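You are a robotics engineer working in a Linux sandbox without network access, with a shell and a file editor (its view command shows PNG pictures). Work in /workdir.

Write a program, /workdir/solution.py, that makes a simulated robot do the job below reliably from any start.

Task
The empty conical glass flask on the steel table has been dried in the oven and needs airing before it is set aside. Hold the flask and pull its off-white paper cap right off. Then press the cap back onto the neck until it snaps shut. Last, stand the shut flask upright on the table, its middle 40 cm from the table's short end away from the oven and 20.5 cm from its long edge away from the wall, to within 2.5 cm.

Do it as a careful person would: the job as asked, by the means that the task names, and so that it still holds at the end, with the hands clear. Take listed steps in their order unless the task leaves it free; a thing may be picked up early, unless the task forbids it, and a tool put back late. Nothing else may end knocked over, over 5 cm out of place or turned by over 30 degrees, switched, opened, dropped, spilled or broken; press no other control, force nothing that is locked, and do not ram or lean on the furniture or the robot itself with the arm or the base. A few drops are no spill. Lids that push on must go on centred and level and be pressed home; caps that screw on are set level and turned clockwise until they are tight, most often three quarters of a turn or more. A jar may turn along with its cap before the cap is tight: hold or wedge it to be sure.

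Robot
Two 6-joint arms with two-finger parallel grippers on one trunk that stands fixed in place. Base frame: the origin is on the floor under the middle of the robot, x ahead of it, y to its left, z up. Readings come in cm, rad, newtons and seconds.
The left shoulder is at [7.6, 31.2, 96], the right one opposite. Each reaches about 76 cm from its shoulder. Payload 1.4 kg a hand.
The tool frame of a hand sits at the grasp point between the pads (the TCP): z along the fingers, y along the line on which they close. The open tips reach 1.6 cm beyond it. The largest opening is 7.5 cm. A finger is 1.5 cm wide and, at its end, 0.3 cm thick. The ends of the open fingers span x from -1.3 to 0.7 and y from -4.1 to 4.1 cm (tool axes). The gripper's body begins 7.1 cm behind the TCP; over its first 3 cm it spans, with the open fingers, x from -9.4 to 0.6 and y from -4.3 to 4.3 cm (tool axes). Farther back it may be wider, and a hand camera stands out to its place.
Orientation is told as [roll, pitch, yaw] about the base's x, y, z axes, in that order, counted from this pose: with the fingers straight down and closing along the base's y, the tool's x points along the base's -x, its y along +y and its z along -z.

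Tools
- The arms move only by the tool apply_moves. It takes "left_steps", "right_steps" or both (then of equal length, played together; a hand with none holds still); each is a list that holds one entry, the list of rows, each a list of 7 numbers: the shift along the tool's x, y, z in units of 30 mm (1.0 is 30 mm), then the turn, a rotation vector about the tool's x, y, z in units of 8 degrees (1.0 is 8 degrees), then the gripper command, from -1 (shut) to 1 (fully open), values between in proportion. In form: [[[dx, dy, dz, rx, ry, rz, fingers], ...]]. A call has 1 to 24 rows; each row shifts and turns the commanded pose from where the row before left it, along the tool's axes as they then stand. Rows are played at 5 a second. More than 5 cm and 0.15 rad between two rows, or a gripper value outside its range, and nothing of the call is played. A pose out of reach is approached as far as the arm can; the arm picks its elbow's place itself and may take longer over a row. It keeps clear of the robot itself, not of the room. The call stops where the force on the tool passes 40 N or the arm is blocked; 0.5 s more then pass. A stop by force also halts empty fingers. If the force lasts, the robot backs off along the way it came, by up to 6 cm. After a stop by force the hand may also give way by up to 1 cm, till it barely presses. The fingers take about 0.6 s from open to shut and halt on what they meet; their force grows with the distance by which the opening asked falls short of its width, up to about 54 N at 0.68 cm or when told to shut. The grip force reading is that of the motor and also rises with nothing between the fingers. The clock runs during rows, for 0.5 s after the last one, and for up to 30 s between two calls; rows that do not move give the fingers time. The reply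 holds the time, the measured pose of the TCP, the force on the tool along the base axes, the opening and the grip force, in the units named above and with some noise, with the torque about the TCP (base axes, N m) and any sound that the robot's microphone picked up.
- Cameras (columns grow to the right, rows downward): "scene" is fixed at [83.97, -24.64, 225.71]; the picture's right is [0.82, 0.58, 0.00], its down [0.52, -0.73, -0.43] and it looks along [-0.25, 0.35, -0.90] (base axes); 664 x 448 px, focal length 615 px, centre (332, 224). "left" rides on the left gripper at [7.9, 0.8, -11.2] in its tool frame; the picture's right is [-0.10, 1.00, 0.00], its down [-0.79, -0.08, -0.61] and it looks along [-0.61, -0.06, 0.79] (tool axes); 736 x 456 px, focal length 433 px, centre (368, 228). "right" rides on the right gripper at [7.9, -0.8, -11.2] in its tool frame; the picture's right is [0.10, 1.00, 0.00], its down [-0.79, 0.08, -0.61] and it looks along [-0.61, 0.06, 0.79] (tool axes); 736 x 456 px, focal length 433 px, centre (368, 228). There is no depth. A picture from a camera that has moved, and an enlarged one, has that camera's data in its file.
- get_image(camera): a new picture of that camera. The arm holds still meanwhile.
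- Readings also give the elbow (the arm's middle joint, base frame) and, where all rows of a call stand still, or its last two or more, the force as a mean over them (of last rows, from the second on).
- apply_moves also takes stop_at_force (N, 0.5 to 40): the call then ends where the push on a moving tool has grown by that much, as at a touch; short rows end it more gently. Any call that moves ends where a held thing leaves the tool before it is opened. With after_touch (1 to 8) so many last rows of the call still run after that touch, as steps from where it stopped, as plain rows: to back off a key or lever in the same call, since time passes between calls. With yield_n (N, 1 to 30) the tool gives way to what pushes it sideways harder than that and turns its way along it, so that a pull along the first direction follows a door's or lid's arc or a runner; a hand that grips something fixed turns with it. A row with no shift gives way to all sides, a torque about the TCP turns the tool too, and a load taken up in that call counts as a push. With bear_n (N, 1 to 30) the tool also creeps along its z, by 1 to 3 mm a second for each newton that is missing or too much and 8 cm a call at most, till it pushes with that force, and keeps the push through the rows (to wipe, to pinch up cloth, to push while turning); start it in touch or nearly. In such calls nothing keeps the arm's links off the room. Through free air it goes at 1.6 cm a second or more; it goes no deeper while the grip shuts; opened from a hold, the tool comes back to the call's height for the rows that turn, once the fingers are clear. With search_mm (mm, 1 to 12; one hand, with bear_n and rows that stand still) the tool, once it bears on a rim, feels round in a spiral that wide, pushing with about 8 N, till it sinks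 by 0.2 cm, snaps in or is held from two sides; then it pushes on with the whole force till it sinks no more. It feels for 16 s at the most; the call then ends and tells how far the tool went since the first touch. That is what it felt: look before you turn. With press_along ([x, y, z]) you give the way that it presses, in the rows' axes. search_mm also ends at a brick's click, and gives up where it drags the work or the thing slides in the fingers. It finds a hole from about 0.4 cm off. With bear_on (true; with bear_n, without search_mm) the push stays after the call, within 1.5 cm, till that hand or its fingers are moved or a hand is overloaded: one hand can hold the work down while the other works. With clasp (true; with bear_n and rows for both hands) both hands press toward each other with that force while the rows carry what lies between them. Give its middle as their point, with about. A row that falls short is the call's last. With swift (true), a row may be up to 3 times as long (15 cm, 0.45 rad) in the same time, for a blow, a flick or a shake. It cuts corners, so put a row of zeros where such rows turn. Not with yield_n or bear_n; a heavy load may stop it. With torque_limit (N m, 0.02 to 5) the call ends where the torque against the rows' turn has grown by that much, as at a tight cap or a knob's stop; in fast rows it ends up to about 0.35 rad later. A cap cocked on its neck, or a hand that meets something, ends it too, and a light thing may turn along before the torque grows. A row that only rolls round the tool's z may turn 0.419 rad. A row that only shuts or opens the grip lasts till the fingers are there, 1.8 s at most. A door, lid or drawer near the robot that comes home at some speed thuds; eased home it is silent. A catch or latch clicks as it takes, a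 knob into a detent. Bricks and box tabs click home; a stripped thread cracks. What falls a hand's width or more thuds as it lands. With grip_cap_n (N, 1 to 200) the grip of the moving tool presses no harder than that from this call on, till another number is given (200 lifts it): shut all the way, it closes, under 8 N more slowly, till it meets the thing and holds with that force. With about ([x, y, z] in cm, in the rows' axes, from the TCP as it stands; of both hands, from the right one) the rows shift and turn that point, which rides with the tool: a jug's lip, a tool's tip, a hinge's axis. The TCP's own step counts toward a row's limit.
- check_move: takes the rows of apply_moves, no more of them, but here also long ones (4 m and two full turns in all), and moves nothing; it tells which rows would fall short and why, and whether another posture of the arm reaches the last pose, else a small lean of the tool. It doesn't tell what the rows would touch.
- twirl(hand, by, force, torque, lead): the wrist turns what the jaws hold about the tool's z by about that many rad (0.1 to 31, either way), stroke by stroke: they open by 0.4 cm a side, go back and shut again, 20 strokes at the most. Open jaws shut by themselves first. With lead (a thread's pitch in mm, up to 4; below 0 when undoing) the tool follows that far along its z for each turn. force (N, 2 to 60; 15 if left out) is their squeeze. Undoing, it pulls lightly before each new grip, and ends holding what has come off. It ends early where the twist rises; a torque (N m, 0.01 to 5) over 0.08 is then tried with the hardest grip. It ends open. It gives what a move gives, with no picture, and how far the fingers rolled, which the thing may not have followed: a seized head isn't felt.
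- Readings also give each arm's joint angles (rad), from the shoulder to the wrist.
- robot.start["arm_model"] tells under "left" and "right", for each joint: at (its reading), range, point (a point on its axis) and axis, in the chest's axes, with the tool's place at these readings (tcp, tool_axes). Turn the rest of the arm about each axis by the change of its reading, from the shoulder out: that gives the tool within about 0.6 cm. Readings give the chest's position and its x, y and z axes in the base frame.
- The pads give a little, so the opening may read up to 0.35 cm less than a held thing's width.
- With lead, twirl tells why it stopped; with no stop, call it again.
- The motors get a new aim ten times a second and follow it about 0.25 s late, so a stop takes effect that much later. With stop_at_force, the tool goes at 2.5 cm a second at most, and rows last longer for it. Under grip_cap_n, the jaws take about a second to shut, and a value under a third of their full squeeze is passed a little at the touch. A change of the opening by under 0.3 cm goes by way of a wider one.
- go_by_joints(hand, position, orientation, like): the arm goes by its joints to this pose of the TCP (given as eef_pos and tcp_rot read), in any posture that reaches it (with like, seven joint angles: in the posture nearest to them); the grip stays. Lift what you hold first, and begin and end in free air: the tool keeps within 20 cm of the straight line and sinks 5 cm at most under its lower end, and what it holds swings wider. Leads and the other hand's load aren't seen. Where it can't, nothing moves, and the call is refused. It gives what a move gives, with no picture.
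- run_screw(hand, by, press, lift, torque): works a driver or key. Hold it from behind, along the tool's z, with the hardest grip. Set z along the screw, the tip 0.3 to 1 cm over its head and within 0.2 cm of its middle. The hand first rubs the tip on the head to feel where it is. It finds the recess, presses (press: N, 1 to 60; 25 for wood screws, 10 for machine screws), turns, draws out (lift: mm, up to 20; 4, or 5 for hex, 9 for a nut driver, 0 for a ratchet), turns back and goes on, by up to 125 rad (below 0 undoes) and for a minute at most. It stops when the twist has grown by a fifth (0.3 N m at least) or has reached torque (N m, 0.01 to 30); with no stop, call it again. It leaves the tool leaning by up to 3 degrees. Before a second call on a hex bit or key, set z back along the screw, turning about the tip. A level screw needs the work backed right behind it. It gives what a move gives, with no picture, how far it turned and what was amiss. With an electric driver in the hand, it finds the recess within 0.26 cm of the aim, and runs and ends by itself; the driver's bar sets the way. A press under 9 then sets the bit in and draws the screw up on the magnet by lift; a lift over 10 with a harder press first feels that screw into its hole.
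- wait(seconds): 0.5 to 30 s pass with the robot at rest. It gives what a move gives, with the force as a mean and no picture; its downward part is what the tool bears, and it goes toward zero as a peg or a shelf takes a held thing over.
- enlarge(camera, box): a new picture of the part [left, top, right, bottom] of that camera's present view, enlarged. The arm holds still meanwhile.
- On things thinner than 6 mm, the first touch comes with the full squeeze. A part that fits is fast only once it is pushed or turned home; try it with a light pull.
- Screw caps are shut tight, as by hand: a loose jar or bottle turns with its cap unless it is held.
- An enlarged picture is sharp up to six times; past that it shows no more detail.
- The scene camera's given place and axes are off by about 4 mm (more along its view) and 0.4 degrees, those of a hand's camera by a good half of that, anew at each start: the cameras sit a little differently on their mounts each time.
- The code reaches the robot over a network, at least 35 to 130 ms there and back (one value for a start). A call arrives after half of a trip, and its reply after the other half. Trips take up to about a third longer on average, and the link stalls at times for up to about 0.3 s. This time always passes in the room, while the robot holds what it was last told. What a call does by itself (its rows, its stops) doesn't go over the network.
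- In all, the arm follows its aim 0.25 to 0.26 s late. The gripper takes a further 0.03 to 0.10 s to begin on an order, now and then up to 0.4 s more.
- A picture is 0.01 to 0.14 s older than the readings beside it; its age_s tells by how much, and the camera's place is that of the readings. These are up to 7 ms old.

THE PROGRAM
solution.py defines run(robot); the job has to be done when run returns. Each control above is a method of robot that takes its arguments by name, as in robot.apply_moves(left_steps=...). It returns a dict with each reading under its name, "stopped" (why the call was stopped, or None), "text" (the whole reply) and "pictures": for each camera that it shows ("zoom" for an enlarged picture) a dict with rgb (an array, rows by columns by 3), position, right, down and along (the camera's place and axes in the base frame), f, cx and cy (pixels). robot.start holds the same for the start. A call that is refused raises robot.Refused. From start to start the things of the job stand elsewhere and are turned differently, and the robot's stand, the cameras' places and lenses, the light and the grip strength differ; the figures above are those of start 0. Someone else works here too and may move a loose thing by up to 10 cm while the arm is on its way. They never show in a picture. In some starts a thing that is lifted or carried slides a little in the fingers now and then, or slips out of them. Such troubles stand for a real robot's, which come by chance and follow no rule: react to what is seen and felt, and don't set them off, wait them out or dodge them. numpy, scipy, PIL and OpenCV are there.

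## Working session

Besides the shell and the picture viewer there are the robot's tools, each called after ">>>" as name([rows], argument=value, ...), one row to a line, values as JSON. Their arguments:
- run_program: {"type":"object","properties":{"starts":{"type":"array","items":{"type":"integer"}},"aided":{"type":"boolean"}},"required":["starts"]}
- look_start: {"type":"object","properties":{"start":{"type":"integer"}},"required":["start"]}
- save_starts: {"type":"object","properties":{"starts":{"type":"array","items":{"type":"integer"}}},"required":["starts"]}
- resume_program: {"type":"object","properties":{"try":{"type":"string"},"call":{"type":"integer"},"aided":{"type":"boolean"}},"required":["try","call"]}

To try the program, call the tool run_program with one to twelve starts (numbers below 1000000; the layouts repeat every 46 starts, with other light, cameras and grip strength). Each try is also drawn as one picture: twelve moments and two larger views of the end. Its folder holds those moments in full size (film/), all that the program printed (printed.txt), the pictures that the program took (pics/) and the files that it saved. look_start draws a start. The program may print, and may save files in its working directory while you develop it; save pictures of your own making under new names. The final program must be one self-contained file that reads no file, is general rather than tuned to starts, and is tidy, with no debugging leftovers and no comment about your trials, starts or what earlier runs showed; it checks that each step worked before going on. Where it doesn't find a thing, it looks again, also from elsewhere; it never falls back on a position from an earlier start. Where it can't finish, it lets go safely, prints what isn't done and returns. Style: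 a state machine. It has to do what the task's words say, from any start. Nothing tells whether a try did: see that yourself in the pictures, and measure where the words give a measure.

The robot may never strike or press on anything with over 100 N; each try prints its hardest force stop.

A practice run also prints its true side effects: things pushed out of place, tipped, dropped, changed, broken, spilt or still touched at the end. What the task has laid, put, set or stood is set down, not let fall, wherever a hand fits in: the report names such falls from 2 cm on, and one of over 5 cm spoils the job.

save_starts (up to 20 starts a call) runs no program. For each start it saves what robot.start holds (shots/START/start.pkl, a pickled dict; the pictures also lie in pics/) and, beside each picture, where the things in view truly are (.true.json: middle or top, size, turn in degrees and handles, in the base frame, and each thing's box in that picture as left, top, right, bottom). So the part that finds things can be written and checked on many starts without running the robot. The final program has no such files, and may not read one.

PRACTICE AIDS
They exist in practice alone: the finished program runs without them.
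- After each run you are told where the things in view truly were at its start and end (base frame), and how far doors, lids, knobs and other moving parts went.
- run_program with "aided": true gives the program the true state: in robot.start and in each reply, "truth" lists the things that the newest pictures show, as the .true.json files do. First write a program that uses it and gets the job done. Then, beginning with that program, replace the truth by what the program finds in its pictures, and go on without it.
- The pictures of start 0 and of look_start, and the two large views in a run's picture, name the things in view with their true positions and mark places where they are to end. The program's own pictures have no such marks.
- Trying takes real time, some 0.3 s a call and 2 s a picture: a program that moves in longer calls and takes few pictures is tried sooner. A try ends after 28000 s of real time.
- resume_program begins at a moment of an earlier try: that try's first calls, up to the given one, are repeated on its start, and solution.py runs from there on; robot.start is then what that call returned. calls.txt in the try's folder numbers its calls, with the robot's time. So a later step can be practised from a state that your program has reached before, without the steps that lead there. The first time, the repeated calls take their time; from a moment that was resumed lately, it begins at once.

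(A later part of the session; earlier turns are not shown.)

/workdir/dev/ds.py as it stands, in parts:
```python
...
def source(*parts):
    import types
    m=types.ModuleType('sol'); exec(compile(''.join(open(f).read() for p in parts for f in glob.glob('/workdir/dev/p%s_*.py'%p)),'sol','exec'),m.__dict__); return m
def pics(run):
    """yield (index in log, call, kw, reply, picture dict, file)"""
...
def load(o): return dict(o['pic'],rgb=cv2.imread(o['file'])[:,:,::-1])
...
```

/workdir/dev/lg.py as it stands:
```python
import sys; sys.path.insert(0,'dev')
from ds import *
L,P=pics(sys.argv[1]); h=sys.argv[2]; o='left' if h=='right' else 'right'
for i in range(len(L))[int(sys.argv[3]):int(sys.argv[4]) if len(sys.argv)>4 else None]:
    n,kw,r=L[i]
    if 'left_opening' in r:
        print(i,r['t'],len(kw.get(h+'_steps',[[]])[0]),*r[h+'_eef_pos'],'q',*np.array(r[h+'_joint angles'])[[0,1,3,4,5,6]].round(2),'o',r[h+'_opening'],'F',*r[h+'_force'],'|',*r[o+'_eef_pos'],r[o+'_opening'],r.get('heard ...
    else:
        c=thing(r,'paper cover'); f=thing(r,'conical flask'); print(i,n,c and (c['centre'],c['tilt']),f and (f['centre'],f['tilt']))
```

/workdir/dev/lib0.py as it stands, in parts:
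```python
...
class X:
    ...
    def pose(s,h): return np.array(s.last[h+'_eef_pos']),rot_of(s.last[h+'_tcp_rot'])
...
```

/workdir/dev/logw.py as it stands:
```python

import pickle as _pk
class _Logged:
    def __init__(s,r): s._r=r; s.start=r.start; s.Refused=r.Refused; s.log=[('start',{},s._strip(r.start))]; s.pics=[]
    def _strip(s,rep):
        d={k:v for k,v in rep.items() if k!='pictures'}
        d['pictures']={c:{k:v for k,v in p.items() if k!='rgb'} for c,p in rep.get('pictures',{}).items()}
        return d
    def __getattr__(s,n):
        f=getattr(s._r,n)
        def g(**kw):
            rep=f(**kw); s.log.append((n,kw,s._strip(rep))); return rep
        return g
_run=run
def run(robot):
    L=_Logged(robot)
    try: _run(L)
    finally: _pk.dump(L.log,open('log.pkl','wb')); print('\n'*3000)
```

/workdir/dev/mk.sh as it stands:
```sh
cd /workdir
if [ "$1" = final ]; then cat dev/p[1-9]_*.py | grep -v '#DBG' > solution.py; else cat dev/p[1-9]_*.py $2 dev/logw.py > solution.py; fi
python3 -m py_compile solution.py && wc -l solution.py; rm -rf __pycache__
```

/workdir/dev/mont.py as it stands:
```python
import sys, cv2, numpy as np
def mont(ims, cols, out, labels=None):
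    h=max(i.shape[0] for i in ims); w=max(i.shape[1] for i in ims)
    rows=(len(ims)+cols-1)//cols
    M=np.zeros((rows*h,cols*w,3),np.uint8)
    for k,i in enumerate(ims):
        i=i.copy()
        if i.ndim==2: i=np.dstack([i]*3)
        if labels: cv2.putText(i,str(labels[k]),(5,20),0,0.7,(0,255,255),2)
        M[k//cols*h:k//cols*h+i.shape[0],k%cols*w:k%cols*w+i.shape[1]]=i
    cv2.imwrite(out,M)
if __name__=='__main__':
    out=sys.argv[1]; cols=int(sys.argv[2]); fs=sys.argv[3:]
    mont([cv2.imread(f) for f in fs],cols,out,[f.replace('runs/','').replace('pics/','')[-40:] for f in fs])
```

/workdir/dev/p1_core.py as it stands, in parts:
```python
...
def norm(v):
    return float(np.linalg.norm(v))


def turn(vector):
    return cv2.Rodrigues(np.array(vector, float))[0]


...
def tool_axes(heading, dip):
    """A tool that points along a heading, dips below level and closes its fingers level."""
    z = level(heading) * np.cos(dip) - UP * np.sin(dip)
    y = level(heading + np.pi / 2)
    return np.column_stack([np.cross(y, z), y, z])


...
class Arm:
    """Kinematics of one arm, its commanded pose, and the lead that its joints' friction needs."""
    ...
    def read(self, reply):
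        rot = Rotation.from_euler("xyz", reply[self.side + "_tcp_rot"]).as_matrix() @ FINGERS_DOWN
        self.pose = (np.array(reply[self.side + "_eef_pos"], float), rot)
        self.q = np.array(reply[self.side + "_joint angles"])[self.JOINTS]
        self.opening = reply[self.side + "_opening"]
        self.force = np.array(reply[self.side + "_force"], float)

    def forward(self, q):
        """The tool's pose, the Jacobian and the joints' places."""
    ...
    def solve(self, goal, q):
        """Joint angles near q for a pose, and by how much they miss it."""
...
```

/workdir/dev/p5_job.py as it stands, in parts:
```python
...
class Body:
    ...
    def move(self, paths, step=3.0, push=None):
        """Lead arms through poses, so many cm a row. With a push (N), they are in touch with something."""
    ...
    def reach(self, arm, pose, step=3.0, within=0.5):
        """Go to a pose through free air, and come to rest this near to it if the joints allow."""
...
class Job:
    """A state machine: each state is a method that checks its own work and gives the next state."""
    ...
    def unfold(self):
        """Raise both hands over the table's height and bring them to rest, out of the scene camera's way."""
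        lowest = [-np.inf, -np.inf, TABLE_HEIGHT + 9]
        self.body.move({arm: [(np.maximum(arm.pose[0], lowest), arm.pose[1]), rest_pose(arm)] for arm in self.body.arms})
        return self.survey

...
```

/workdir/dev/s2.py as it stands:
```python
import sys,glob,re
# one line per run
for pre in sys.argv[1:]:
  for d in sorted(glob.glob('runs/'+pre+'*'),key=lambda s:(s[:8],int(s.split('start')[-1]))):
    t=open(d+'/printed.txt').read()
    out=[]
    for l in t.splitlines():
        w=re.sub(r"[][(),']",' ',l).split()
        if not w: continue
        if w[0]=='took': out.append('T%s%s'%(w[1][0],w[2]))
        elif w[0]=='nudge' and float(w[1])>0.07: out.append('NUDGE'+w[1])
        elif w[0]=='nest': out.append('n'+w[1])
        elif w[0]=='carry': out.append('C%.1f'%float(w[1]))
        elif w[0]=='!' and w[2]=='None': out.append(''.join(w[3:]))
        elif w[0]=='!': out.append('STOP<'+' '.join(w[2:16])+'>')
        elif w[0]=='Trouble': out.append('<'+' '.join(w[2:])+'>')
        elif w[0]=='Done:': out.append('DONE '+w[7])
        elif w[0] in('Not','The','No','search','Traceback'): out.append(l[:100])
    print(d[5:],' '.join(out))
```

>>> run_program(starts=[16,75,121,84,130,59,105,69,78,87,62,36], aided=true)

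```text
start 16: the program ran to its end; ended at 146 s after 110 calls; force stops 0; side effects: none; picture: runs/024_start16/film.png
truly, at the start (base frame, cm): conical flask middle [69.9, -10.6, 97.1], turned -88.0 degrees; prep table top top [77.4, -25.0, 90.0], turned -90.0 degrees; petri dish middle [65.0, 25.0, 90.7], turned 90.0 degrees; paper cover middle [69.9, -10.6, 102.7], turned -88.0 degrees; lab oven heat dial middle [57.4, -68.0, 97.2], turned to -0.0 degrees (shut 0.0, open 270.0)
truly, at the end (base frame, cm): conical flask middle [69.3, -4.4, 97.1], turned -13.0 degrees; prep table top top [77.4, -25.0, 90.0], turned -90.0 degrees; lab oven door middle [59.1, -52.3, 125.5], turned to 0.0 degrees (shut 0.0, open 110.0); petri dish middle [65.0, 25.0, 90.7], turned 90.0 degrees
truly, parts that move: lab oven heat dial turns from 0 (shut) to 270 (open) degrees: -0 at the start, -0 to -0 on the way, -0 at the end; lab oven door turns from 0 (shut) to 110 (open) degrees: 0 at the start, 0 to 0 on the way, 0 at the end

start 75: the program ran to its end; ended at 181 s after 124 calls; force stops 0; side effects: none; picture: runs/024_start75/film.png
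truly, at the start (base frame, cm): conical flask middle [75.6, -4.5, 97.1], turned -72.0 degrees; prep table top top [82.4, -20.0, 90.0], turned -90.0 degrees; petri dish middle [70.0, 30.0, 90.7], turned 90.0 degrees
truly, at the end (base frame, cm): conical flask middle [72.5, 0.1, 97.1], turned -8.0 degrees; prep table top top [82.4, -20.0, 90.0], turned -90.0 degrees; lab oven door middle [64.1, -47.3, 125.5], turned to 0.0 degrees (shut 0.0, open 110.0); petri dish middle [70.0, 30.0, 90.7], turned 90.0 degrees
truly, parts that move: lab oven door turns from 0 (shut) to 110 (open) degrees: 0 at the start, 0 to 0 on the way, 0 at the end

start 121: the program ran to its end; ended at 168 s after 122 calls; force stops 0; side effects: none; picture: runs/024_start121/film.png
truly, at the start (base frame, cm): conical flask middle [75.6, -4.5, 97.1], turned -72.0 degrees; prep table top top [82.4, -20.0, 90.0], turned -90.0 degrees; petri dish middle [70.0, 30.0, 90.7], turned 90.0 degrees
truly, at the end (base frame, cm): conical flask middle [73.2, 0.1, 97.1], turned -68.0 degrees; prep table top top [82.4, -20.0, 90.0], turned -90.0 degrees; lab oven door middle [64.1, -47.3, 125.5], turned to 0.0 degrees (shut 0.0, open 110.0); petri dish middle [70.0, 30.0, 90.7], turned 90.0 degrees
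truly, parts that move: lab oven door turns from 0 (shut) to 110 (open) degrees: 0 at the start, 0 to 0 on the way, 0 at the end

start 84: the program ran to its end; ended at 137 s after 97 calls; force stops 0; side effects: none; picture: runs/024_start84/film.png
truly, at the start (base frame, cm): conical flask middle [69.0, -15.5, 97.1], turned -9.0 degrees; prep table top top [82.4, -20.0, 90.0], turned -90.0 degrees; petri dish middle [70.0, 30.0, 90.7], turned 90.0 degrees; paper cover middle [69.0, -15.5, 102.7], turned -9.0 degrees
truly, at the end (base frame, cm): conical flask middle [71.9, -0.5, 97.1], turned 97.0 degrees; prep table top top [82.4, -20.0, 90.0], turned -90.0 degrees; lab oven door middle [64.1, -47.3, 125.5], turned to 0.0 degrees (shut 0.0, open 110.0); petri dish middle [70.0, 30.0, 90.7], turned 90.0 degrees
truly, parts that move: lab oven door turns from 0 (shut) to 110 (open) degrees: 0 at the start, 0 to 0 on the way, 0 at the end

start 130: the program ran to its end; ended at 145 s after 106 calls; force stops 0; side effects: none; picture: runs/024_start130/film.png
truly, at the start (base frame, cm): conical flask middle [69.0, -15.5, 97.1], turned -9.0 degrees; prep table top top [82.4, -20.0, 90.0], turned -90.0 degrees; petri dish middle [70.0, 30.0, 90.7], turned 90.0 degrees; paper cover middle [69.0, -15.5, 102.7], turned -9.0 degrees
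truly, at the end (base frame, cm): conical flask middle [72.6, -0.2, 97.1], turned 99.0 degrees; prep table top top [82.4, -20.0, 90.0], turned -90.0 degrees; lab oven door middle [64.1, -47.3, 125.5], turned to 0.0 degrees (shut 0.0, open 110.0); petri dish middle [70.0, 30.0, 90.7], turned 90.0 degrees
truly, parts that move: lab oven door turns from 0 (shut) to 110 (open) degrees: 0 at the start, 0 to 0 on the way, 0 at the end

start 59: the program ran to its end; ended at 155 s after 118 calls; force stops 0; side effects: none; picture: runs/024_start59/film.png
truly, at the start (base frame, cm): conical flask middle [60.0, -6.9, 97.1], turned -180.0 degrees; prep table top top [95.0, 17.4, 90.0], turned 0.0 degrees; petri dish middle [45.0, 5.0, 90.7], turned -180.0 degrees; paper cover middle [60.0, -6.9, 102.7], turned -180.0 degrees; sample box middle [70.0, 20.1, 92.3], turned -180.0 degrees; sample box lid middle [70.0, 20.1, 94.1], turned -180.0 degrees
truly, at the end (base frame, cm): conical flask middle [74.9, 7.6, 97.1], turned -178.0 degrees; prep table top top [95.0, 17.4, 90.0], turned 0.0 degrees; petri dish middle [45.0, 5.0, 90.7], turned -180.0 degrees; sample box lid middle [70.0, 20.1, 94.1], turned -180.0 degrees; sample box middle [70.0, 20.1, 92.3], turned -180.0 degrees

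start 105: the program ran to its end; ended at 157 s after 116 calls; force stops 0; side effects: none; picture: runs/024_start105/film.png
truly, at the start (base frame, cm): conical flask middle [60.0, -6.9, 97.1], turned -180.0 degrees; prep table top top [95.0, 17.4, 90.0], turned 0.0 degrees; petri dish middle [45.0, 5.0, 90.7], turned -180.0 degrees; paper cover middle [60.0, -6.9, 102.7], turned -180.0 degrees; sample box lid middle [70.0, 20.1, 94.1], turned -180.0 degrees
truly, at the end (base frame, cm): conical flask middle [73.9, 7.8, 97.1], turned -98.0 degrees; prep table top top [95.0, 17.4, 90.0], turned 0.0 degrees; petri dish middle [45.0, 5.0, 90.7], turned -180.0 degrees; sample box lid middle [70.0, 20.1, 94.1], turned -180.0 degrees; sample box middle [70.0, 20.1, 92.3], turned -180.0 degrees

start 69: the program ran to its end; ended at 197 s after 154 calls; force stops 2, the hardest at 40 N; side effects: none; picture: runs/024_start69/film.png
truly, at the start (base frame, cm): conical flask middle [61.1, -1.0, 97.1], turned 149.0 degrees; petri dish middle [70.0, 30.0, 90.7], turned 90.0 degrees; paper cover middle [61.1, -1.0, 102.7], turned 149.0 degrees
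truly, at the end (base frame, cm): conical flask middle [72.6, -0.3, 97.1], turned 153.0 degrees; prep table top top [82.4, -20.0, 90.0], turned -90.0 degrees; lab oven door middle [64.1, -47.3, 125.5], turned to 0.0 degrees (shut 0.0, open 110.0); petri dish middle [70.0, 30.0, 90.7], turned 90.0 degrees
truly, parts that move: lab oven door turns from 0 (shut) to 110 (open) degrees: 0 at the start, 0 to 0 on the way, 0 at the end

start 78: the program ran to its end; ended at 149 s after 104 calls; force stops 0; side effects: none; picture: runs/024_start78/film.png
truly, at the start (base frame, cm): conical flask middle [67.2, -5.2, 97.1], turned -104.0 degrees; prep table top top [82.4, -20.0, 90.0], turned -90.0 degrees; petri dish middle [70.0, 30.0, 90.7], turned 90.0 degrees; paper cover middle [67.2, -5.2, 102.7], turned -104.0 degrees
truly, at the end (base frame, cm): conical flask middle [72.2, -0.2, 97.1], turned -29.0 degrees; prep table top top [82.4, -20.0, 90.0], turned -90.0 degrees; lab oven door middle [64.1, -47.3, 125.5], turned to 0.0 degrees (shut 0.0, open 110.0); petri dish middle [70.0, 30.0, 90.7], turned 90.0 degrees
truly, parts that move: lab oven door turns from 0 (shut) to 110 (open) degrees: 0 at the start, 0 to 0 on the way, 0 at the end

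start 87: the program ran to its end; ended at 155 s after 109 calls; force stops 0; side effects: none; picture: runs/024_start87/film.png
truly, at the start (base frame, cm): conical flask middle [65.3, 0.1, 97.1], turned 151.0 degrees; prep table top top [82.4, -20.0, 90.0], turned -90.0 degrees; petri dish middle [70.0, 30.0, 90.7], turned 90.0 degrees; paper cover middle [65.3, 0.1, 102.7], turned 151.0 degrees
truly, at the end (base frame, cm): conical flask middle [73.3, 1.4, 97.1], turned -147.0 degrees; prep table top top [82.4, -20.0, 90.0], turned -90.0 degrees; lab oven door middle [64.1, -47.3, 125.5], turned to 0.0 degrees (shut 0.0, open 110.0); petri dish middle [70.0, 30.0, 90.7], turned 90.0 degrees
truly, parts that move: lab oven door turns from 0 (shut) to 110 (open) degrees: 0 at the start, 0 to 0 on the way, 0 at the end

start 62: the program ran to its end; ended at 180 s after 131 calls; force stops 0; side effects: none; picture: runs/024_start62/film.png
truly, at the start (base frame, cm): conical flask middle [69.9, -10.6, 97.1], turned -88.0 degrees; prep table top top [77.4, -25.0, 90.0], turned -90.0 degrees; petri dish middle [65.0, 25.0, 90.7], turned 90.0 degrees; paper cover middle [69.9, -10.6, 102.7], turned -88.0 degrees
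truly, at the end (base frame, cm): conical flask middle [68.2, -4.8, 97.1], turned -142.0 degrees; prep table top top [77.4, -25.0, 90.0], turned -90.0 degrees; lab oven door middle [59.1, -52.3, 125.5], turned to 0.0 degrees (shut 0.0, open 110.0); petri dish middle [65.0, 25.0, 90.7], turned 90.0 degrees
truly, parts that move: lab oven door turns from 0 (shut) to 110 (open) degrees: 0 at the start, 0 to 0 on the way, 0 at the end

start 36: the program ran to its end; ended at 94 s after 70 calls; force stops 0; side effects: none; picture: runs/024_start36/film.png
truly, at the start (base frame, cm): conical flask middle [59.1, 1.9, 97.1], turned 12.0 degrees; prep table top top [77.4, -35.0, 90.0], turned -90.0 degrees; petri dish middle [65.0, 15.0, 90.7], turned 90.0 degrees; paper cover middle [59.1, 1.9, 102.7], turned 12.0 degrees
truly, at the end (base frame, cm): conical flask middle [67.4, -14.9, 97.1], turned -47.0 degrees; prep table top top [77.4, -35.0, 90.0], turned -90.0 degrees; paper cover middle [67.4, -14.9, 102.7], turned -47.0 degrees; petri dish middle [65.0, 15.0, 90.7], turned 90.0 degrees; lab oven door middle [59.1, -62.3, 125.5], turned to 0.0 degrees (shut 0.0, open 110.0)
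truly, parts that move: lab oven door turns from 0 (shut) to 110 (open) degrees: 0 at the start, 0 to 0 on the way, 0 at the end
```

```bash
cd /workdir && sed -i "s/        elif w\[0\]=='nest'/        elif w[0]=='eased' and abs(float(w[1]))>2: out.append('e'+w[1])\n        elif w[0]=='nest'/" dev/s2.py && python3 dev/s2.py 024
```

```text
024_start16 Tr5.78 C1.0 Tl6.23 e-3.0 pop n3.31 snap C1.7 DONE 1.4
024_start36 e-3.4 Tr5.92 pop n3.30 snap C1.5 DONE 0.8
024_start59 Tr5.5 C0.6 Tr5.72 pop n3.40 snap Tl5.66 C6.1 DONE 0.3
024_start62 Tr6.04 C0.8 Tr5.89 NUDGE0.10 pop n3.36 snap C1.3 Tr5.8 C0.8 DONE 0.4
024_start69 Tl5.54 C0.5 Tl5.92 pop n3.43 snap Tr4.98 C2.7 STOP<stopped in row 5 right hand : the force on the tool passed its> <carry_over: the right hand was stopped> Tr4.91 C3.0 STOP<stopped in row 2 right hand : the force on the tool passed its> <carry_over: the right hand was stopped> DONE 0.4
024_start75 pop Tr4.61 <pick_up: the fingers did not close on the flask s cone> snap Tr4.82 C6.7 Tl5.96 pop n3.43 snap C3.7 DONE 0.5
024_start78 Tr5.79 C0.8 Tl5.87 pop n3.32 snap C3.6 DONE 0.8
024_start84 Tr5.67 C3.3 Tl5.93 pop n3.39 snap C3.9 DONE 1.2
024_start87 Tl5.64 C0.7 Tl5.89 pop n3.37 snap C2.8 DONE 1.0
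024_start105 Tr5.44 C0.6 Tr5.76 pop n3.31 snap Tl5.23 C7.2 DONE 1.2
024_start121 Tr5.15 C5.8 Tl5.84 pop n3.47 snap Tl5.45 C4.0 DONE 0.1
024_start130 Tr5.78 C3.8 Tl5.9 pop n3.40 snap C3.1 DONE 0.5
```

```bash
cd /workdir && python3 dev/s2.py 024_start69; python3 dev/lg.py 024_start69 right 95 | cut -c1-200; grep -n -A12 'STATE pick_up' runs/024_start69/printed.txt | sed "s/[][(),']//g; s/  */ /g"| tail -30
```

```text
024_start69 Tl5.54 C0.5 Tl5.92 pop n3.43 snap Tr4.98 C2.7 STOP<stopped in row 5 right hand : the force on the tool passed its> <carry_over: the right hand was stopped> Tr4.91 C3.0 STOP<stopped in row 2 right hand : the force on the tool passed its> <carry_over: the right hand was stopped> DONE 0.4
95 125.8 6 47.87 4.32 102.5 q 0.75 0.29 1.72 -0.0 1.83 0.19 o 7.51 F 2.1 0.5 1.1 | 32.94 30.87 111.1 7.49  
96 get_image ([56.8, 7.1, 102.7], 0) ([56.8, 7.1, 97.1], 0)
97 get_image ([56.8, 7.1, 102.7], 0) ([56.8, 7.1, 97.1], 0)
98 127.7 4 51.74 6.32 101.36 q 0.74 0.43 1.7 -0.28 1.87 0.17 o 7.51 F -0.8 -0.3 -0.5 | 32.94 30.88 111.11 7.49  
99 get_image ([56.8, 7.1, 102.7], 0) ([56.8, 7.1, 97.1], 0)
100 128.7 1 52.24 6.12 101.57 q 0.73 0.43 1.71 -0.3 1.86 0.17 o 7.51 F -3.3 -1.0 0.7 | 32.94 30.88 111.11 7.49  
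101 129.5 1 52.42 5.95 101.63 q 0.72 0.43 1.71 -0.3 1.84 0.16 o 7.51 F -1.2 0.1 0.2 | 32.94 30.88 111.11 7.49  
102 130.3 1 52.2 6.06 101.3 q 0.73 0.43 1.72 -0.31 1.85 0.16 o 7.51 F 2.5 0.8 1.9 | 32.94 30.88 111.12 7.49  
103 131.6 4 55.87 7.47 100.99 q 0.7 0.57 1.52 -0.26 1.83 0.16 o 7.51 F -6.2 -5.2 -1.5 | 32.94 30.88 111.12 7.49  
104 132.4 1 55.78 7.6 101.27 q 0.7 0.57 1.5 -0.23 1.83 0.15 o 7.51 F -3.5 -4.1 -1.2 | 32.94 30.89 111.12 7.49  
105 134.6 1 55.73 7.62 101.26 q 0.7 0.57 1.5 -0.22 1.83 0.15 o 4.98 F 1.4 1.0 1.0 | 32.92 30.89 111.11 7.49  
106 135.8 3 55.79 7.3 101.42 q 0.7 0.57 1.47 -0.16 1.82 0.15 o 5.0 F -1.8 -1.1 -3.5 | 32.91 30.89 111.12 7.49  
107 136.9 3 55.71 7.37 101.56 q 0.7 0.57 1.46 -0.16 1.83 0.15 o 5.0 F 3.2 2.4 -1.6 | 32.91 30.9 111.12 7.49  
108 137.9 2 55.76 7.49 101.96 q 0.7 0.56 1.46 -0.17 1.82 0.15 o 5.0 F 2.9 2.4 -2.1 | 32.91 30.9 111.12 7.49  
109 138.9 2 55.87 7.54 102.29 q 0.7 0.56 1.46 -0.18 1.83 0.15 o 5.0 F 0.9 0.4 -3.0 | 32.91 30.9 111.13 7.49  
110 140.2 4 59.94 5.7 103.07 q 0.62 0.64 1.33 -0.14 1.75 0.14 o 5.0 F -6.8 -4.0 -2.6 | 32.91 30.9 111.13 7.49  
111 142.0 6 66.04 2.7 103.0 q 0.51 0.8 1.06 -0.04 1.65 0.11 o 5.0 F -9.6 -4.7 -3.3 | 32.91 30.9 111.14 7.49  
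112 143.8 6 72.12 0.21 105.83 q 0.42 1.08 0.48 0.18 1.56 0.08 o 5.0 F -14.0 -6.2 -2.0 | 32.91 30.9 111.14 7.49  
113 145.6 6 72.32 0.11 105.26 q 0.42 1.11 0.45 0.2 1.56 0.08 o 5.0 F -17.7 -7.2 -1.3 | 32.91 30.91 111.15 7.49  
114 147.5 5 72.12 0.25 101.4 q 0.42 1.13 0.48 0.22 1.56 0.08 o 5.0 F 7.4 3.3 0.9 | 32.91 30.87 111.14 7.49  stopped in row 5 (right hand): the force on the tool passed its limit at 40 N (the readings 
115 148.5 0 72.26 0.3 101.84 q 0.42 1.14 0.47 0.21 1.56 0.08 o 5.0 F 12.9 5.9 1.2 | 32.91 30.87 111.14 7.49  
116 149.3 0 72.26 0.3 101.84 q 0.42 1.14 0.47 0.21 1.56 0.08 o 5.0 F 12.5 5.7 2.1 | 33.23 30.99 110.6 7.49  
117 150.4 3 72.23 0.16 101.79 q 0.42 1.11 0.54 0.17 1.56 0.08 o 5.0 F 13.6 6.5 1.3 | 33.23 30.97 110.59 7.49  
118 151.6 3 72.13 0.28 101.48 q 0.42 1.11 0.54 0.17 1.56 0.08 o 4.99 F -3.0 -1.6 0.9 | 33.23 30.97 110.59 7.49  
119 152.6 2 72.26 0.3 101.46 q 0.42 1.12 0.52 0.18 1.56 0.07 o 4.99 F 4.5 3.0 3.2 | 33.23 30.97 110.59 7.49  
120 153.5 2 72.04 0.17 101.95 q 0.42 1.12 0.5 0.21 1.56 0.07 o 4.99 F -13.7 -6.3 -4.4 | 33.23 30.97 110.59 7.49  
121 154.5 1 72.34 0.3 101.29 q 0.42 1.14 0.49 0.19 1.56 0.07 o 7.45 F 10.9 4.4 1.5 | 33.23 30.97 110.59 7.49  
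122 156.9 9 61.5 -4.67 105.44 q 0.42 0.46 1.53 -0.19 1.57 0.07 o 7.45 F 6.7 4.0 2.1 | 33.23 30.97 110.59 7.49  
123 160.5 14 32.66 -31.11 110.97 q -0.4 -0.46 1.88 1.01 0.81 -0.66 o 7.45 F 0.9 0.0 -4.0 | 33.23 30.96 110.59 7.49  
124 get_image None ([71.3, 0.1, 97.1], 0)
125 165.6 12 56.39 -6.9 103.63 q 0.44 0.41 1.38 0.36 1.59 0.0 o 7.45 F -7.5 -4.3 -2.5 | 33.23 30.97 110.59 7.49  
126 get_image ([71.3, 0.1, 102.7], 0) ([71.3, 0.1, 97.1], 0)
127 167.8 6 62.55 -2.64 102.48 q 0.45 0.63 1.23 0.14 1.57 0.05 o 7.45 F 0.3 -1.3 1.4 | 33.23 30.97 110.59 7.49  
128 get_image ([71.3, 0.1, 102.7], 0) ([71.3, 0.1, 97.1], 0)
129 get_image ([71.3, 0.1, 102.7], 0) ([71.3, 0.1, 97.1], 0)
130 169.7 4 66.59 -1.27 101.52 q 0.44 0.75 1.19 -0.11 1.58 0.05 o 7.45 F -8.7 -3.0 -1.4 | 33.23 30.97 110.59 7.49  
131 get_image ([71.3, 0.1, 102.7], 0) ([71.3, 0.1, 97.1], 0)
132 170.7 1 66.88 -1.44 101.1 q 0.44 0.76 1.18 -0.11 1.57 0.05 o 7.45 F -6.2 -2.3 -0.4 | 33.23 30.97 110.59 7.49  
133 172.2 5 70.75 0.16 101.07 q 0.44 0.99 0.78 0.05 1.57 0.04 o 7.45 F -15.5 -7.0 -3.6 | 33.24 30.97 110.59 7.49  
134 173.0 1 70.6 0.22 100.94 q 0.43 0.99 0.78 0.07 1.56 0.05 o 7.45 F 14.6 7.4 1.6 | 33.24 30.97 110.59 7.49  
135 173.8 1 70.63 0.14 101.06 q 0.43 0.99 0.78 0.07 1.57 0.04 o 7.45 F 5.9 2.8 0.0 | 33.24 30.97 110.59 7.49  
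136 174.6 1 70.73 -0.01 101.13 q 0.43 0.99 0.78 0.06 1.57 0.04 o 7.45 F 2.2 2.3 -1.3 | 33.24 30.96 110.59 7.49  
137 176.8 1 70.66 -0.11 101.49 q 0.43 0.98 0.79 0.06 1.57 0.04 o 4.91 F 4.5 1.8 0.7 | 33.24 30.97 110.59 7.49  
138 177.8 2 70.13 -0.0 101.92 q 0.43 0.97 0.76 0.12 1.57 0.04 o 4.91 F -14.0 -6.0 -4.9 | 33.24 30.97 110.59 7.49  
139 178.8 2 70.53 -0.2 102.19 q 0.43 0.99 0.73 0.13 1.57 0.04 o 4.91 F -10.5 -4.7 -4.0 | 33.24 30.97 110.59 7.49  
140 179.5 1 70.52 0.08 102.48 q 0.43 0.99 0.72 0.13 1.56 0.04 o 4.91 F -11.2 -4.9 -4.3 | 33.24 30.97 110.59 7.49  
141 180.5 2 71.18 -0.02 102.47 q 0.43 1.03 0.65 0.15 1.57 0.04 o 4.91 F -15.8 -6.2 -3.3 | 33.24 30.97 110.59 7.49  
142 181.7 3 71.64 -0.32 102.05 q 0.42 1.07 0.58 0.19 1.57 0.04 o 4.91 F -14.7 -5.8 -5.7 | 33.24 30.97 110.59 7.49  
143 182.9 3 72.38 -0.42 103.27 q 0.41 1.12 0.48 0.22 1.56 0.04 o 4.91 F -26.9 -11.0 -5.6 | 33.24 30.97 110.59 7.49  
144 184.1 2 72.22 -0.16 101.04 q 0.42 1.13 0.49 0.22 1.56 0.04 o 4.91 F 2.6 1.1 -0.1 | 33.24 30.97 110.59 7.49  stopped in row 2 (right hand): the force on the tool passed its limit at 40 N (the readi
145 185.2 0 72.41 -0.06 101.87 q 0.42 1.14 0.48 0.21 1.56 0.04 o 4.91 F 12.9 6.7 1.9 | 33.24 30.97 110.59 7.49  
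146 185.9 0 72.41 -0.05 101.87 q 0.42 1.13 0.48 0.21 1.56 0.04 o 4.91 F 12.7 4.9 2.6 | 32.86 30.93 111.19 7.49  
147 187.1 3 72.49 -0.08 101.71 q 0.42 1.11 0.55 0.14 1.56 0.04 o 4.9 F 15.4 6.6 3.3 | 32.86 30.91 111.19 7.49  
148 188.1 2 72.24 -0.1 101.52 q 0.42 1.1 0.57 0.15 1.56 0.04 o 4.9 F -12.2 -5.4 -2.0 | 32.86 30.91 111.19 7.49  
149 189.0 2 72.25 -0.08 101.38 q 0.42 1.1 0.56 0.16 1.56 0.04 o 4.89 F -10.1 -3.5 0.0 | 32.86 30.91 111.19 7.49  
150 190.0 2 72.39 0.08 101.66 q 0.42 1.11 0.55 0.15 1.56 0.04 o 4.89 F -4.7 -2.9 -0.8 | 32.86 30.91 111.19 7.49  
151 191.0 1 72.37 0.09 101.67 q 0.42 1.11 0.55 0.15 1.56 0.04 o 7.5 F 3.1 0.2 -0.8 | 32.86 30.91 111.19 7.49  
152 193.3 9 61.37 -4.97 104.36 q 0.42 0.46 1.57 -0.24 1.56 0.04 o 7.5 F 7.7 3.4 1.1 | 32.86 30.93 111.19 7.49  
153 196.7 14 32.76 -30.99 110.82 q -0.39 -0.46 1.88 1.0 0.83 -0.64 o 7.5 F 1.7 2.0 -3.6 | 32.86 30.95 111.19 7.49  
154 get_image None ([72.6, -0.3, 97.1], 0)
17- leg 5.54 0.04 0.17 0.15
18- carried 5.54 56.06 6.78 100.65 0.43 0.32 1.82 -0.22 1.55 0.01 0. -0.02 0. -0.03 0. -0. 
--
69:STATE pick_up
70- look right 0 band 1.3 2.81 3.49 fit -0.65 -0.49 0.01 roll 3.8 ev 0.68
71- eased 0.0
72- look right 1 band 0.37 0.09 -0.35 fit -0.01 0.04 0.06 roll 4.5 ev 0.77
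73- eased 0.0
74- look right 2 band -0.22 -0.73 -0.18 fit 0.08 0.01 0.1 roll 4.8 ev 0.69
75- took right 4.98 56.57 7.47 93.13 4.764568171577406
76-STATE carry_over
77- carry 2.664976142506611 72.74 -0.03 93.13 23.76 23.36 14.9 0
78- leg 5.0 0.01 0.05 0.43
79- leg 5.0 0.05 -0.14 0.36
80- leg 5.0 0.06 0.18 3.19
81- ! 147.5 stopped in row 5 right hand: the force on the tool passed its limit at 40 N the readings are from after the stop; the commanded pose is now the measured one None 
--
92:STATE pick_up
93- look right 0 band 2.09 2.41 3.4 fit -0.99 -0.51 -0.01 roll 2.8 ev 0.70
94- eased 0.0
95- look right 1 band 0.58 0.13 -0.15 fit -0.21 -0.05 -0. roll 2.7 ev 0.71
96- eased 0.0
97- look right 2 band -0.39 -0.72 -0.17 fit 0.04 0.02 0.06 roll 2.6 ev 0.68
98- took right 4.91 71.24 0.12 93.15 2.5620291449146184
99-STATE carry_over
100- carry 2.970998078690468 73. -0.35 93.15 24.27 23.36 14.9 0
101- leg 4.91 0.12 0.06 -0.19
102- leg 4.91 -0.08 -0.07 -0.61
103- leg 4.91 0. 0. 0.61
104- ! 184.1 stopped in row 2 right hand: the force on the tool passed its limit at 40 N the readings are from after the stop; the commanded pose is now the measured one None 
```

```bash
cd /workdir && python3 - <<'E'
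import pickle,glob,numpy as np
D=[]
for f in glob.glob('runs/02[0-4]*/log.pkl'):
    if 'start16' in f: continue
    m=9
    for n,kw,r in pickle.load(open(f,'rb')):
        for h in('left','right'):
            if h+'_steps' in kw:
                q=r[h+'_joint angles'][3]; D.append((q,np.linalg.norm(r[h+'_force']))); m=min(m,q)
    if m<0.75: print(f,m)
D=np.array(D)
for a in np.arange(0.4,1.1,0.05):
    k=(D[:,0]>=a)&(D[:,0]<a+.05)
    if k.any(): print('%.2f'%a,k.sum(),np.percentile(D[k,1],[50,90,100]).round(1))
E
python3 dev/lg.py 024_start75 right 8 42 | grep -v get_image | cut -c1-120; python3 dev/lg.py 024_start121 right 8 22 | grep -v get_image | cut -c1-120
```

```text
runs/024_start59/log.pkl 0.717
runs/024_start121/log.pkl 0.497
runs/021_start5/log.pkl 0.59
runs/024_start130/log.pkl 0.461
runs/020_start3/log.pkl 0.73
runs/024_start75/log.pkl 0.433
runs/024_start84/log.pkl 0.497
runs/024_start69/log.pkl 0.45
runs/021_start38/log.pkl 0.543
runs/023_start3/log.pkl 0.73
runs/023_start5/log.pkl 0.525
runs/023_start29/log.pkl 0.628
runs/024_start78/log.pkl 0.469
runs/020_start29/log.pkl 0.651
runs/024_start87/log.pkl 0.691
0.40 2 [8.2 8.5 8.6]
0.45 14 [ 9.6 18.  29.6]
0.50 23 [ 7.9 15.6 16.8]
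0.55 28 [ 7.9 16.9 19.8]
0.60 19 [ 7.8 15.2 17.3]
0.65 16 [ 8.2 14.2 16.9]
0.70 35 [ 8.6 16.1 19.6]
0.75 38 [ 9.2 16.7 18.7]
0.80 53 [ 7.5 14.  17.3]
0.85 53 [ 6.5 12.4 14.7]
0.90 56 [ 6.7 11.8 15.5]
0.95 87 [ 6.2 10.5 14.3]
1.00 80 [ 6.3 10.4 13.3]
1.05 132 [ 5.2 12.  15.5]
8 18.4 6 71.03 -5.74 99.47 q 0.36 0.86 1.15 -0.24 1.57 0.0 o 7.53 F -9.6 -3.9 0.0 | 32.92 31.04 111.23 7.48  
9 19.2 1 71.16 -5.82 99.75 q 0.36 0.86 1.14 -0.24 1.57 0.0 o 7.53 F -1.2 -0.2 1.5 | 32.92 31.05 111.23 7.48  
11 20.3 1 71.75 -5.54 100.22 q 0.36 0.88 1.09 -0.22 1.57 -0.0 o 7.53 F -10.6 -3.8 -0.5 | 32.91 31.04 111.22 7.48  
12 21.1 1 71.73 -5.62 100.14 q 0.36 0.88 1.08 -0.21 1.57 -0.0 o 7.53 F -11.7 -3.7 -1.6 | 32.91 31.04 111.22 7.48  
13 22.6 4 75.4 -4.14 99.88 q 0.36 1.15 0.59 0.02 1.57 -0.0 o 7.53 F -18.4 -7.0 -2.1 | 32.91 31.05 111.22 7.48  
14 24.6 1 75.45 -4.19 99.88 q 0.36 1.15 0.58 0.02 1.57 -0.0 o 4.61 F -6.5 -2.4 -1.0 | 32.91 31.05 111.22 7.48 pop 
15 25.7 0 75.45 -4.19 99.88 q 0.36 1.15 0.58 0.02 1.57 -0.0 o 4.61 F -6.7 -2.8 0.4 | 32.91 31.05 111.22 7.48  
16 26.5 0 75.46 -4.19 99.86 q 0.36 1.15 0.58 0.02 1.57 -0.0 o 4.61 F -5.9 -4.0 0.9 | 33.15 31.02 110.76 7.48  
17 27.5 2 75.49 -4.2 99.91 q 0.36 1.15 0.58 0.01 1.57 -0.0 o 4.61 F -1.4 -0.4 -0.5 | 33.15 31.04 110.76 7.48  
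18 28.5 2 75.37 -4.23 99.82 q 0.36 1.15 0.57 0.04 1.57 -0.0 o 4.61 F -4.1 -0.9 1.6 | 33.15 31.04 110.76 7.48  
19 29.6 2 75.31 -4.18 99.71 q 0.36 1.16 0.57 0.04 1.57 -0.0 o 4.61 F -13.5 -4.6 0.8 | 33.15 31.04 110.76 7.48  
20 30.7 2 75.37 -4.1 99.93 q 0.36 1.15 0.58 0.03 1.57 -0.0 o 4.61 F 1.4 0.0 -0.1 | 33.15 31.04 110.76 7.48  
21 31.7 1 75.24 -4.11 99.65 q 0.36 1.15 0.58 0.04 1.57 -0.0 o 7.5 F -4.7 -2.0 -2.0 | 33.15 31.04 110.76 7.48 snap 
22 34.3 10 64.4 -8.3 103.77 q 0.35 0.52 1.52 -0.26 1.57 -0.0 o 7.5 F 5.4 2.6 0.5 | 33.15 31.04 110.76 7.48  
23 37.7 14 32.79 -31.14 111.2 q -0.39 -0.46 1.86 1.02 0.84 -0.66 o 7.5 F 1.7 2.5 -4.6 | 33.15 31.04 110.76 7.48  
25 45.8 13 60.6 -9.14 103.07 q 0.37 0.56 1.18 0.43 1.58 0.0 o 7.5 F -10.4 -4.3 -4.3 | 33.16 31.04 110.76 7.48  
27 48.0 6 67.31 -6.81 99.7 q 0.36 0.76 1.11 0.12 1.57 0.01 o 7.5 F 3.3 1.6 1.2 | 33.16 31.03 110.76 7.48  
30 50.3 5 71.04 -5.57 99.4 q 0.36 0.86 1.13 -0.22 1.56 0.01 o 7.5 F -4.7 -1.9 0.6 | 33.16 31.03 110.75 7.48  
31 51.1 1 71.29 -5.71 99.99 q 0.35 0.86 1.13 -0.23 1.57 0.01 o 7.5 F -6.7 -2.3 -0.1 | 33.16 31.03 110.75 7.48  
32 51.9 1 71.31 -5.7 99.78 q 0.35 0.86 1.13 -0.24 1.57 0.0 o 7.5 F 0.0 -0.8 0.3 | 33.16 31.03 110.75 7.48  
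34 53.0 1 71.78 -5.66 99.71 q 0.36 0.89 1.09 -0.21 1.57 -0.0 o 7.5 F -7.8 -2.2 -1.1 | 33.16 31.03 110.75 7.48  
35 54.4 4 75.68 -4.28 100.2 q 0.35 1.17 0.55 0.04 1.57 -0.0 o 7.5 F -13.1 -5.0 -1.8 | 33.16 31.03 110.75 7.48  
36 55.4 1 75.51 -4.13 100.25 q 0.36 1.17 0.54 0.05 1.57 -0.0 o 7.5 F 13.7 4.6 0.6 | 33.16 31.03 110.75 7.48  
37 56.3 1 75.55 -4.4 99.7 q 0.35 1.17 0.55 0.05 1.57 -0.0 o 7.5 F -0.7 0.3 0.2 | 33.16 31.02 110.75 7.48  
38 57.1 1 75.5 -4.31 99.76 q 0.35 1.17 0.55 0.05 1.57 -0.0 o 7.5 F 7.4 2.8 0.4 | 33.16 31.03 110.75 7.48  
39 59.1 1 75.46 -4.15 99.53 q 0.36 1.16 0.56 0.04 1.57 -0.0 o 4.82 F -9.1 -4.3 0.4 | 33.16 31.03 110.75 7.48  
40 60.3 3 75.29 -4.47 99.66 q 0.35 1.19 0.48 0.13 1.57 -0.0 o 4.82 F -10.4 -3.0 -2.3 | 33.16 31.03 110.75 7.48  
41 61.5 3 75.35 -4.14 100.0 q 0.36 1.2 0.44 0.14 1.56 -0.0 o 4.82 F 8.3 2.3 -0.1 | 33.16 31.03 110.75 7.48  
8 17.5 6 70.87 -5.66 99.33 q 0.36 0.85 1.16 -0.25 1.58 0.01 o 7.52 F -10.7 -3.2 -1.1 | 32.9 31.0 111.0 7.52  
10 18.5 1 71.61 -5.43 99.82 q 0.36 0.88 1.1 -0.23 1.57 0.0 o 7.52 F -12.5 -4.7 -0.3 | 32.9 31.0 111.0 7.52  
11 19.9 4 75.26 -4.21 99.77 q 0.36 1.13 0.63 -0.01 1.58 0.0 o 7.52 F -14.1 -4.5 -1.6 | 32.89 31.01 110.99 7.52  
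12 20.6 1 75.3 -4.02 99.73 q 0.36 1.14 0.6 0.01 1.57 0.0 o 7.52 F -4.3 -2.0 0.1 | 32.89 31.01 110.99 7.52  
13 21.4 1 75.4 -4.31 99.83 q 0.36 1.15 0.59 0.02 1.57 -0.0 o 7.52 F 8.2 2.7 1.5 | 32.89 31.01 110.99 7.52  
14 22.2 1 75.32 -4.23 99.31 q 0.36 1.15 0.61 0.02 1.57 -0.0 o 7.52 F 10.2 3.4 1.3 | 32.89 31.01 110.99 7.52  
15 24.0 1 75.3 -4.38 98.99 q 0.35 1.14 0.62 0.01 1.57 -0.0 o 5.15 F 3.5 1.2 1.0 | 32.89 31.01 110.99 7.52  
16 25.3 4 75.19 -4.17 99.65 q 0.36 1.18 0.5 0.12 1.57 -0.0 o 5.15 F -10.9 -4.0 -2.2 | 32.89 31.01 110.99 7.52  
17 26.5 3 75.37 -4.41 99.67 q 0.35 1.18 0.51 0.1 1.57 0.0 o 5.15 F 3.6 1.5 -1.7 | 32.9 31.03 111.0 7.52  
18 27.8 3 75.35 -4.21 100.6 q 0.36 1.17 0.51 0.09 1.58 0.0 o 5.15 F 14.6 5.9 -1.8 | 32.9 31.03 111.0 7.52  
19 28.6 1 75.37 -4.34 100.51 q 0.35 1.17 0.51 0.09 1.57 0.0 o 5.15 F 5.1 2.1 -0.8 | 32.9 31.03 111.0 7.52  
20 30.3 6 70.73 -1.73 100.72 q 0.43 0.91 1.0 -0.14 1.63 0.01 o 5.15 F 5.0 1.5 -1.5 | 32.9 31.03 111.0 7.52  
21 32.7 9 63.79 2.3 101.32 q 0.55 0.7 1.34 -0.28 1.73 0.03 o 5.14 F 9.7 4.8 -0.7 | 32.89 31.03 111.0 7.52  
```

```bash
cd /workdir && cat > dev/cmd.py <<'E'
import sys; sys.path.insert(0,'dev')
from ds import *
S=source(1); L,P=pics(sys.argv[1]); h=sys.argv[2]
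a=S.Arm(L[0][2],h); c=a.pose
np.set_printoptions(precision=2,suppress=True,linewidth=200)
for i,(n,kw,r) in enumerate(L):
    if h+'_steps' in kw:
        for row in kw[h+'_steps'][0]:
            c=(c[0]+c[1]@np.array(row[:3])*3, c[1]@S.turn(np.radians(np.array(row[3:6])*8)))
        a.read(r)
        if int(sys.argv[3])<=i<int(sys.argv[4]):
            a.low[2]=0.25; q,m=a.solve(c,a.q)
            print(i,'cmd',c[0],q,'%.2f'%m,'read',a.pose[0],a.q,'fk err',a.forward(a.q)[0][0]-a.pose[0])
        if r['stopped']: c=a.pose
E
python3 dev/cmd.py 024_start69 right 104 120 | sed "s/[][(),']//g; s/  */ /g"
```

```text
104 cmd 55.87 7.66 100.98 0.71 0.58 1.49 -0.22 1.83 0.15 0.00 read 55.78 7.6 101.27 0.7 0.57 1.5 -0.23 1.83 0.15 fk err 0. 0.01 -0.03
105 cmd 55.87 7.66 100.98 0.71 0.58 1.49 -0.22 1.83 0.15 0.00 read 55.73 7.62 101.26 0.7 0.57 1.5 -0.23 1.83 0.15 fk err 0.05 -0.03 0.01
106 cmd 56. 7.38 103.33 0.7 0.55 1.45 -0.17 1.82 0.15 0.00 read 55.79 7.3 101.42 0.7 0.57 1.47 -0.16 1.82 0.15 fk err -0.02 -0.01 -0.05
107 cmd 55.93 7.68 104.15 0.71 0.55 1.45 -0.19 1.84 0.16 0.00 read 55.71 7.37 101.56 0.7 0.57 1.46 -0.16 1.83 0.15 fk err 0.04 -0.03 0.06
108 cmd 55.97 7.72 104.55 0.7 0.54 1.46 -0.2 1.82 0.16 0.00 read 55.76 7.49 101.96 0.7 0.56 1.46 -0.17 1.82 0.15 fk err -0.03 0.05 0.02
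109 cmd 56.1 7.59 104.93 0.7 0.54 1.46 -0.21 1.84 0.16 0.00 read 55.87 7.54 102.29 0.7 0.56 1.46 -0.18 1.83 0.15 fk err 0.07 -0.04 0.05
110 cmd 60.35 5.74 103.88 0.62 0.64 1.32 -0.16 1.75 0.13 0.00 read 59.94 5.7 103.07 0.62 0.64 1.33 -0.14 1.75 0.14 fk err 0.06 -0.08 0.11
111 cmd 66.4 2.83 103.65 0.51 0.81 1.04 -0.05 1.65 0.1 0.00 read 66.04 2.7 103. 0.51 0.8 1.06 -0.04 1.65 0.11 fk err 0.02 0. -0.04
112 cmd 72.29 -0.02 102.55 0.42 1.14 0.45 0.23 1.56 0.08 0.00 read 72.12 0.21 105.83 0.42 1.08 0.48 0.18 1.56 0.08 fk err -0.01 0.02 0.01
113 cmd 72.15 -0.19 100.96 0.42 1.15 0.45 0.26 1.56 0.08 0.00 read 72.32 0.11 105.26 0.42 1.11 0.45 0.2 1.56 0.07 fk err 0.03 -0.03 0.1 
114 cmd 71.85 -0.06 100.03 0.42 1.16 0.45 0.28 1.57 0.09 0.00 read 72.12 0.25 101.4 0.42 1.13 0.48 0.22 1.56 0.08 fk err 0.01 -0.09 0.06
117 cmd 72.19 0.31 101.77 0.42 1.11 0.54 0.17 1.56 0.07 0.00 read 72.23 0.16 101.79 0.42 1.11 0.54 0.17 1.56 0.08 fk err 0.01 -0.03 0.01
118 cmd 71.91 0.29 98.31 0.42 1.15 0.54 0.2 1.56 0.07 0.00 read 72.13 0.28 101.48 0.42 1.11 0.54 0.17 1.56 0.07 fk err 0.07 -0.09 0.05
119 cmd 71.55 0.02 96.46 0.42 1.16 0.55 0.24 1.56 0.07 0.00 read 72.26 0.3 101.46 0.42 1.12 0.52 0.18 1.56 0.07 fk err 0.03 -0.05 -0.01
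```

```bash
cd /workdir && cat > dev/x6.py <<'E'

def run(robot):
    np.set_printoptions(precision=2, suppress=True, linewidth=200)
    J=Job(robot); J.unfold(); B=J.body; a=B.arms[1]
    h=0.41
    for low in (0.44,0.5,0.56,0.62):
        for step in (1.3,0.5):
            a.low[2]=low
            B.reach(a,(np.array([66,2.7,102.6]),tool_axes(h,0.26)))
            for k in range(2):
                B.move({a:[(np.array([72.6,-0.1,102.6]),tool_axes(h,0.26))]},step)
                print(low,step,a.pose[0],a.wanted[0],a.q,a.force)
E
sh dev/mk.sh dev dev/x6.py
```

```text
1109 solution.py
```

>>> run_program(starts=[35,81], aided=true)

```text
start 35: the program ran to its end; ended at 52 s after 32 calls; force stops 0; side effects: none; picture: runs/025_start35/film.png
truly, at the start (base frame, cm): conical flask middle [43.5, 20.5, 97.1], turned 173.0 degrees; prep table top top [90.0, 22.4, 90.0], turned 0.0 degrees; paper cover middle [43.5, 20.5, 102.7], turned 173.0 degrees; petri dish middle [40.0, 10.0, 90.7], turned -180.0 degrees; sample box lid middle [65.0, 46.9, 94.1], turned 180.0 degrees; sample box middle [65.0, 46.9, 92.3], turned -180.0 degrees
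truly, at the end (base frame, cm): conical flask middle [43.5, 20.5, 97.1], turned 173.0 degrees; prep table top top [90.0, 22.4, 90.0], turned 0.0 degrees; paper cover middle [43.5, 20.5, 102.7], turned 173.0 degrees; petri dish middle [40.0, 10.0, 90.7], turned -180.0 degrees; sample box lid middle [65.0, 46.9, 94.1], turned 180.0 degrees; sample box middle [65.0, 46.9, 92.3], turned -180.0 degrees

start 81: the program ran to its end; ended at 55 s after 36 calls; force stops 0; side effects: none; picture: runs/025_start81/film.png
truly, at the start (base frame, cm): conical flask middle [43.5, 20.5, 97.1], turned 173.0 degrees; prep table top top [90.0, 22.4, 90.0], turned 0.0 degrees; paper cover middle [43.5, 20.5, 102.7], turned 173.0 degrees; petri dish middle [40.0, 10.0, 90.7], turned -180.0 degrees; sample box lid middle [65.0, 46.9, 94.1], turned 180.0 degrees; sample box middle [65.0, 46.9, 92.3], turned -180.0 degrees
truly, at the end (base frame, cm): conical flask middle [43.5, 20.5, 97.1], turned 173.0 degrees; prep table top top [90.0, 22.4, 90.0], turned 0.0 degrees; paper cover middle [43.5, 20.5, 102.7], turned 173.0 degrees; petri dish middle [40.0, 10.0, 90.7], turned -180.0 degrees; sample box lid middle [65.0, 46.9, 94.1], turned 180.0 degrees; sample box middle [65.0, 46.9, 92.3], turned -180.0 degrees
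```

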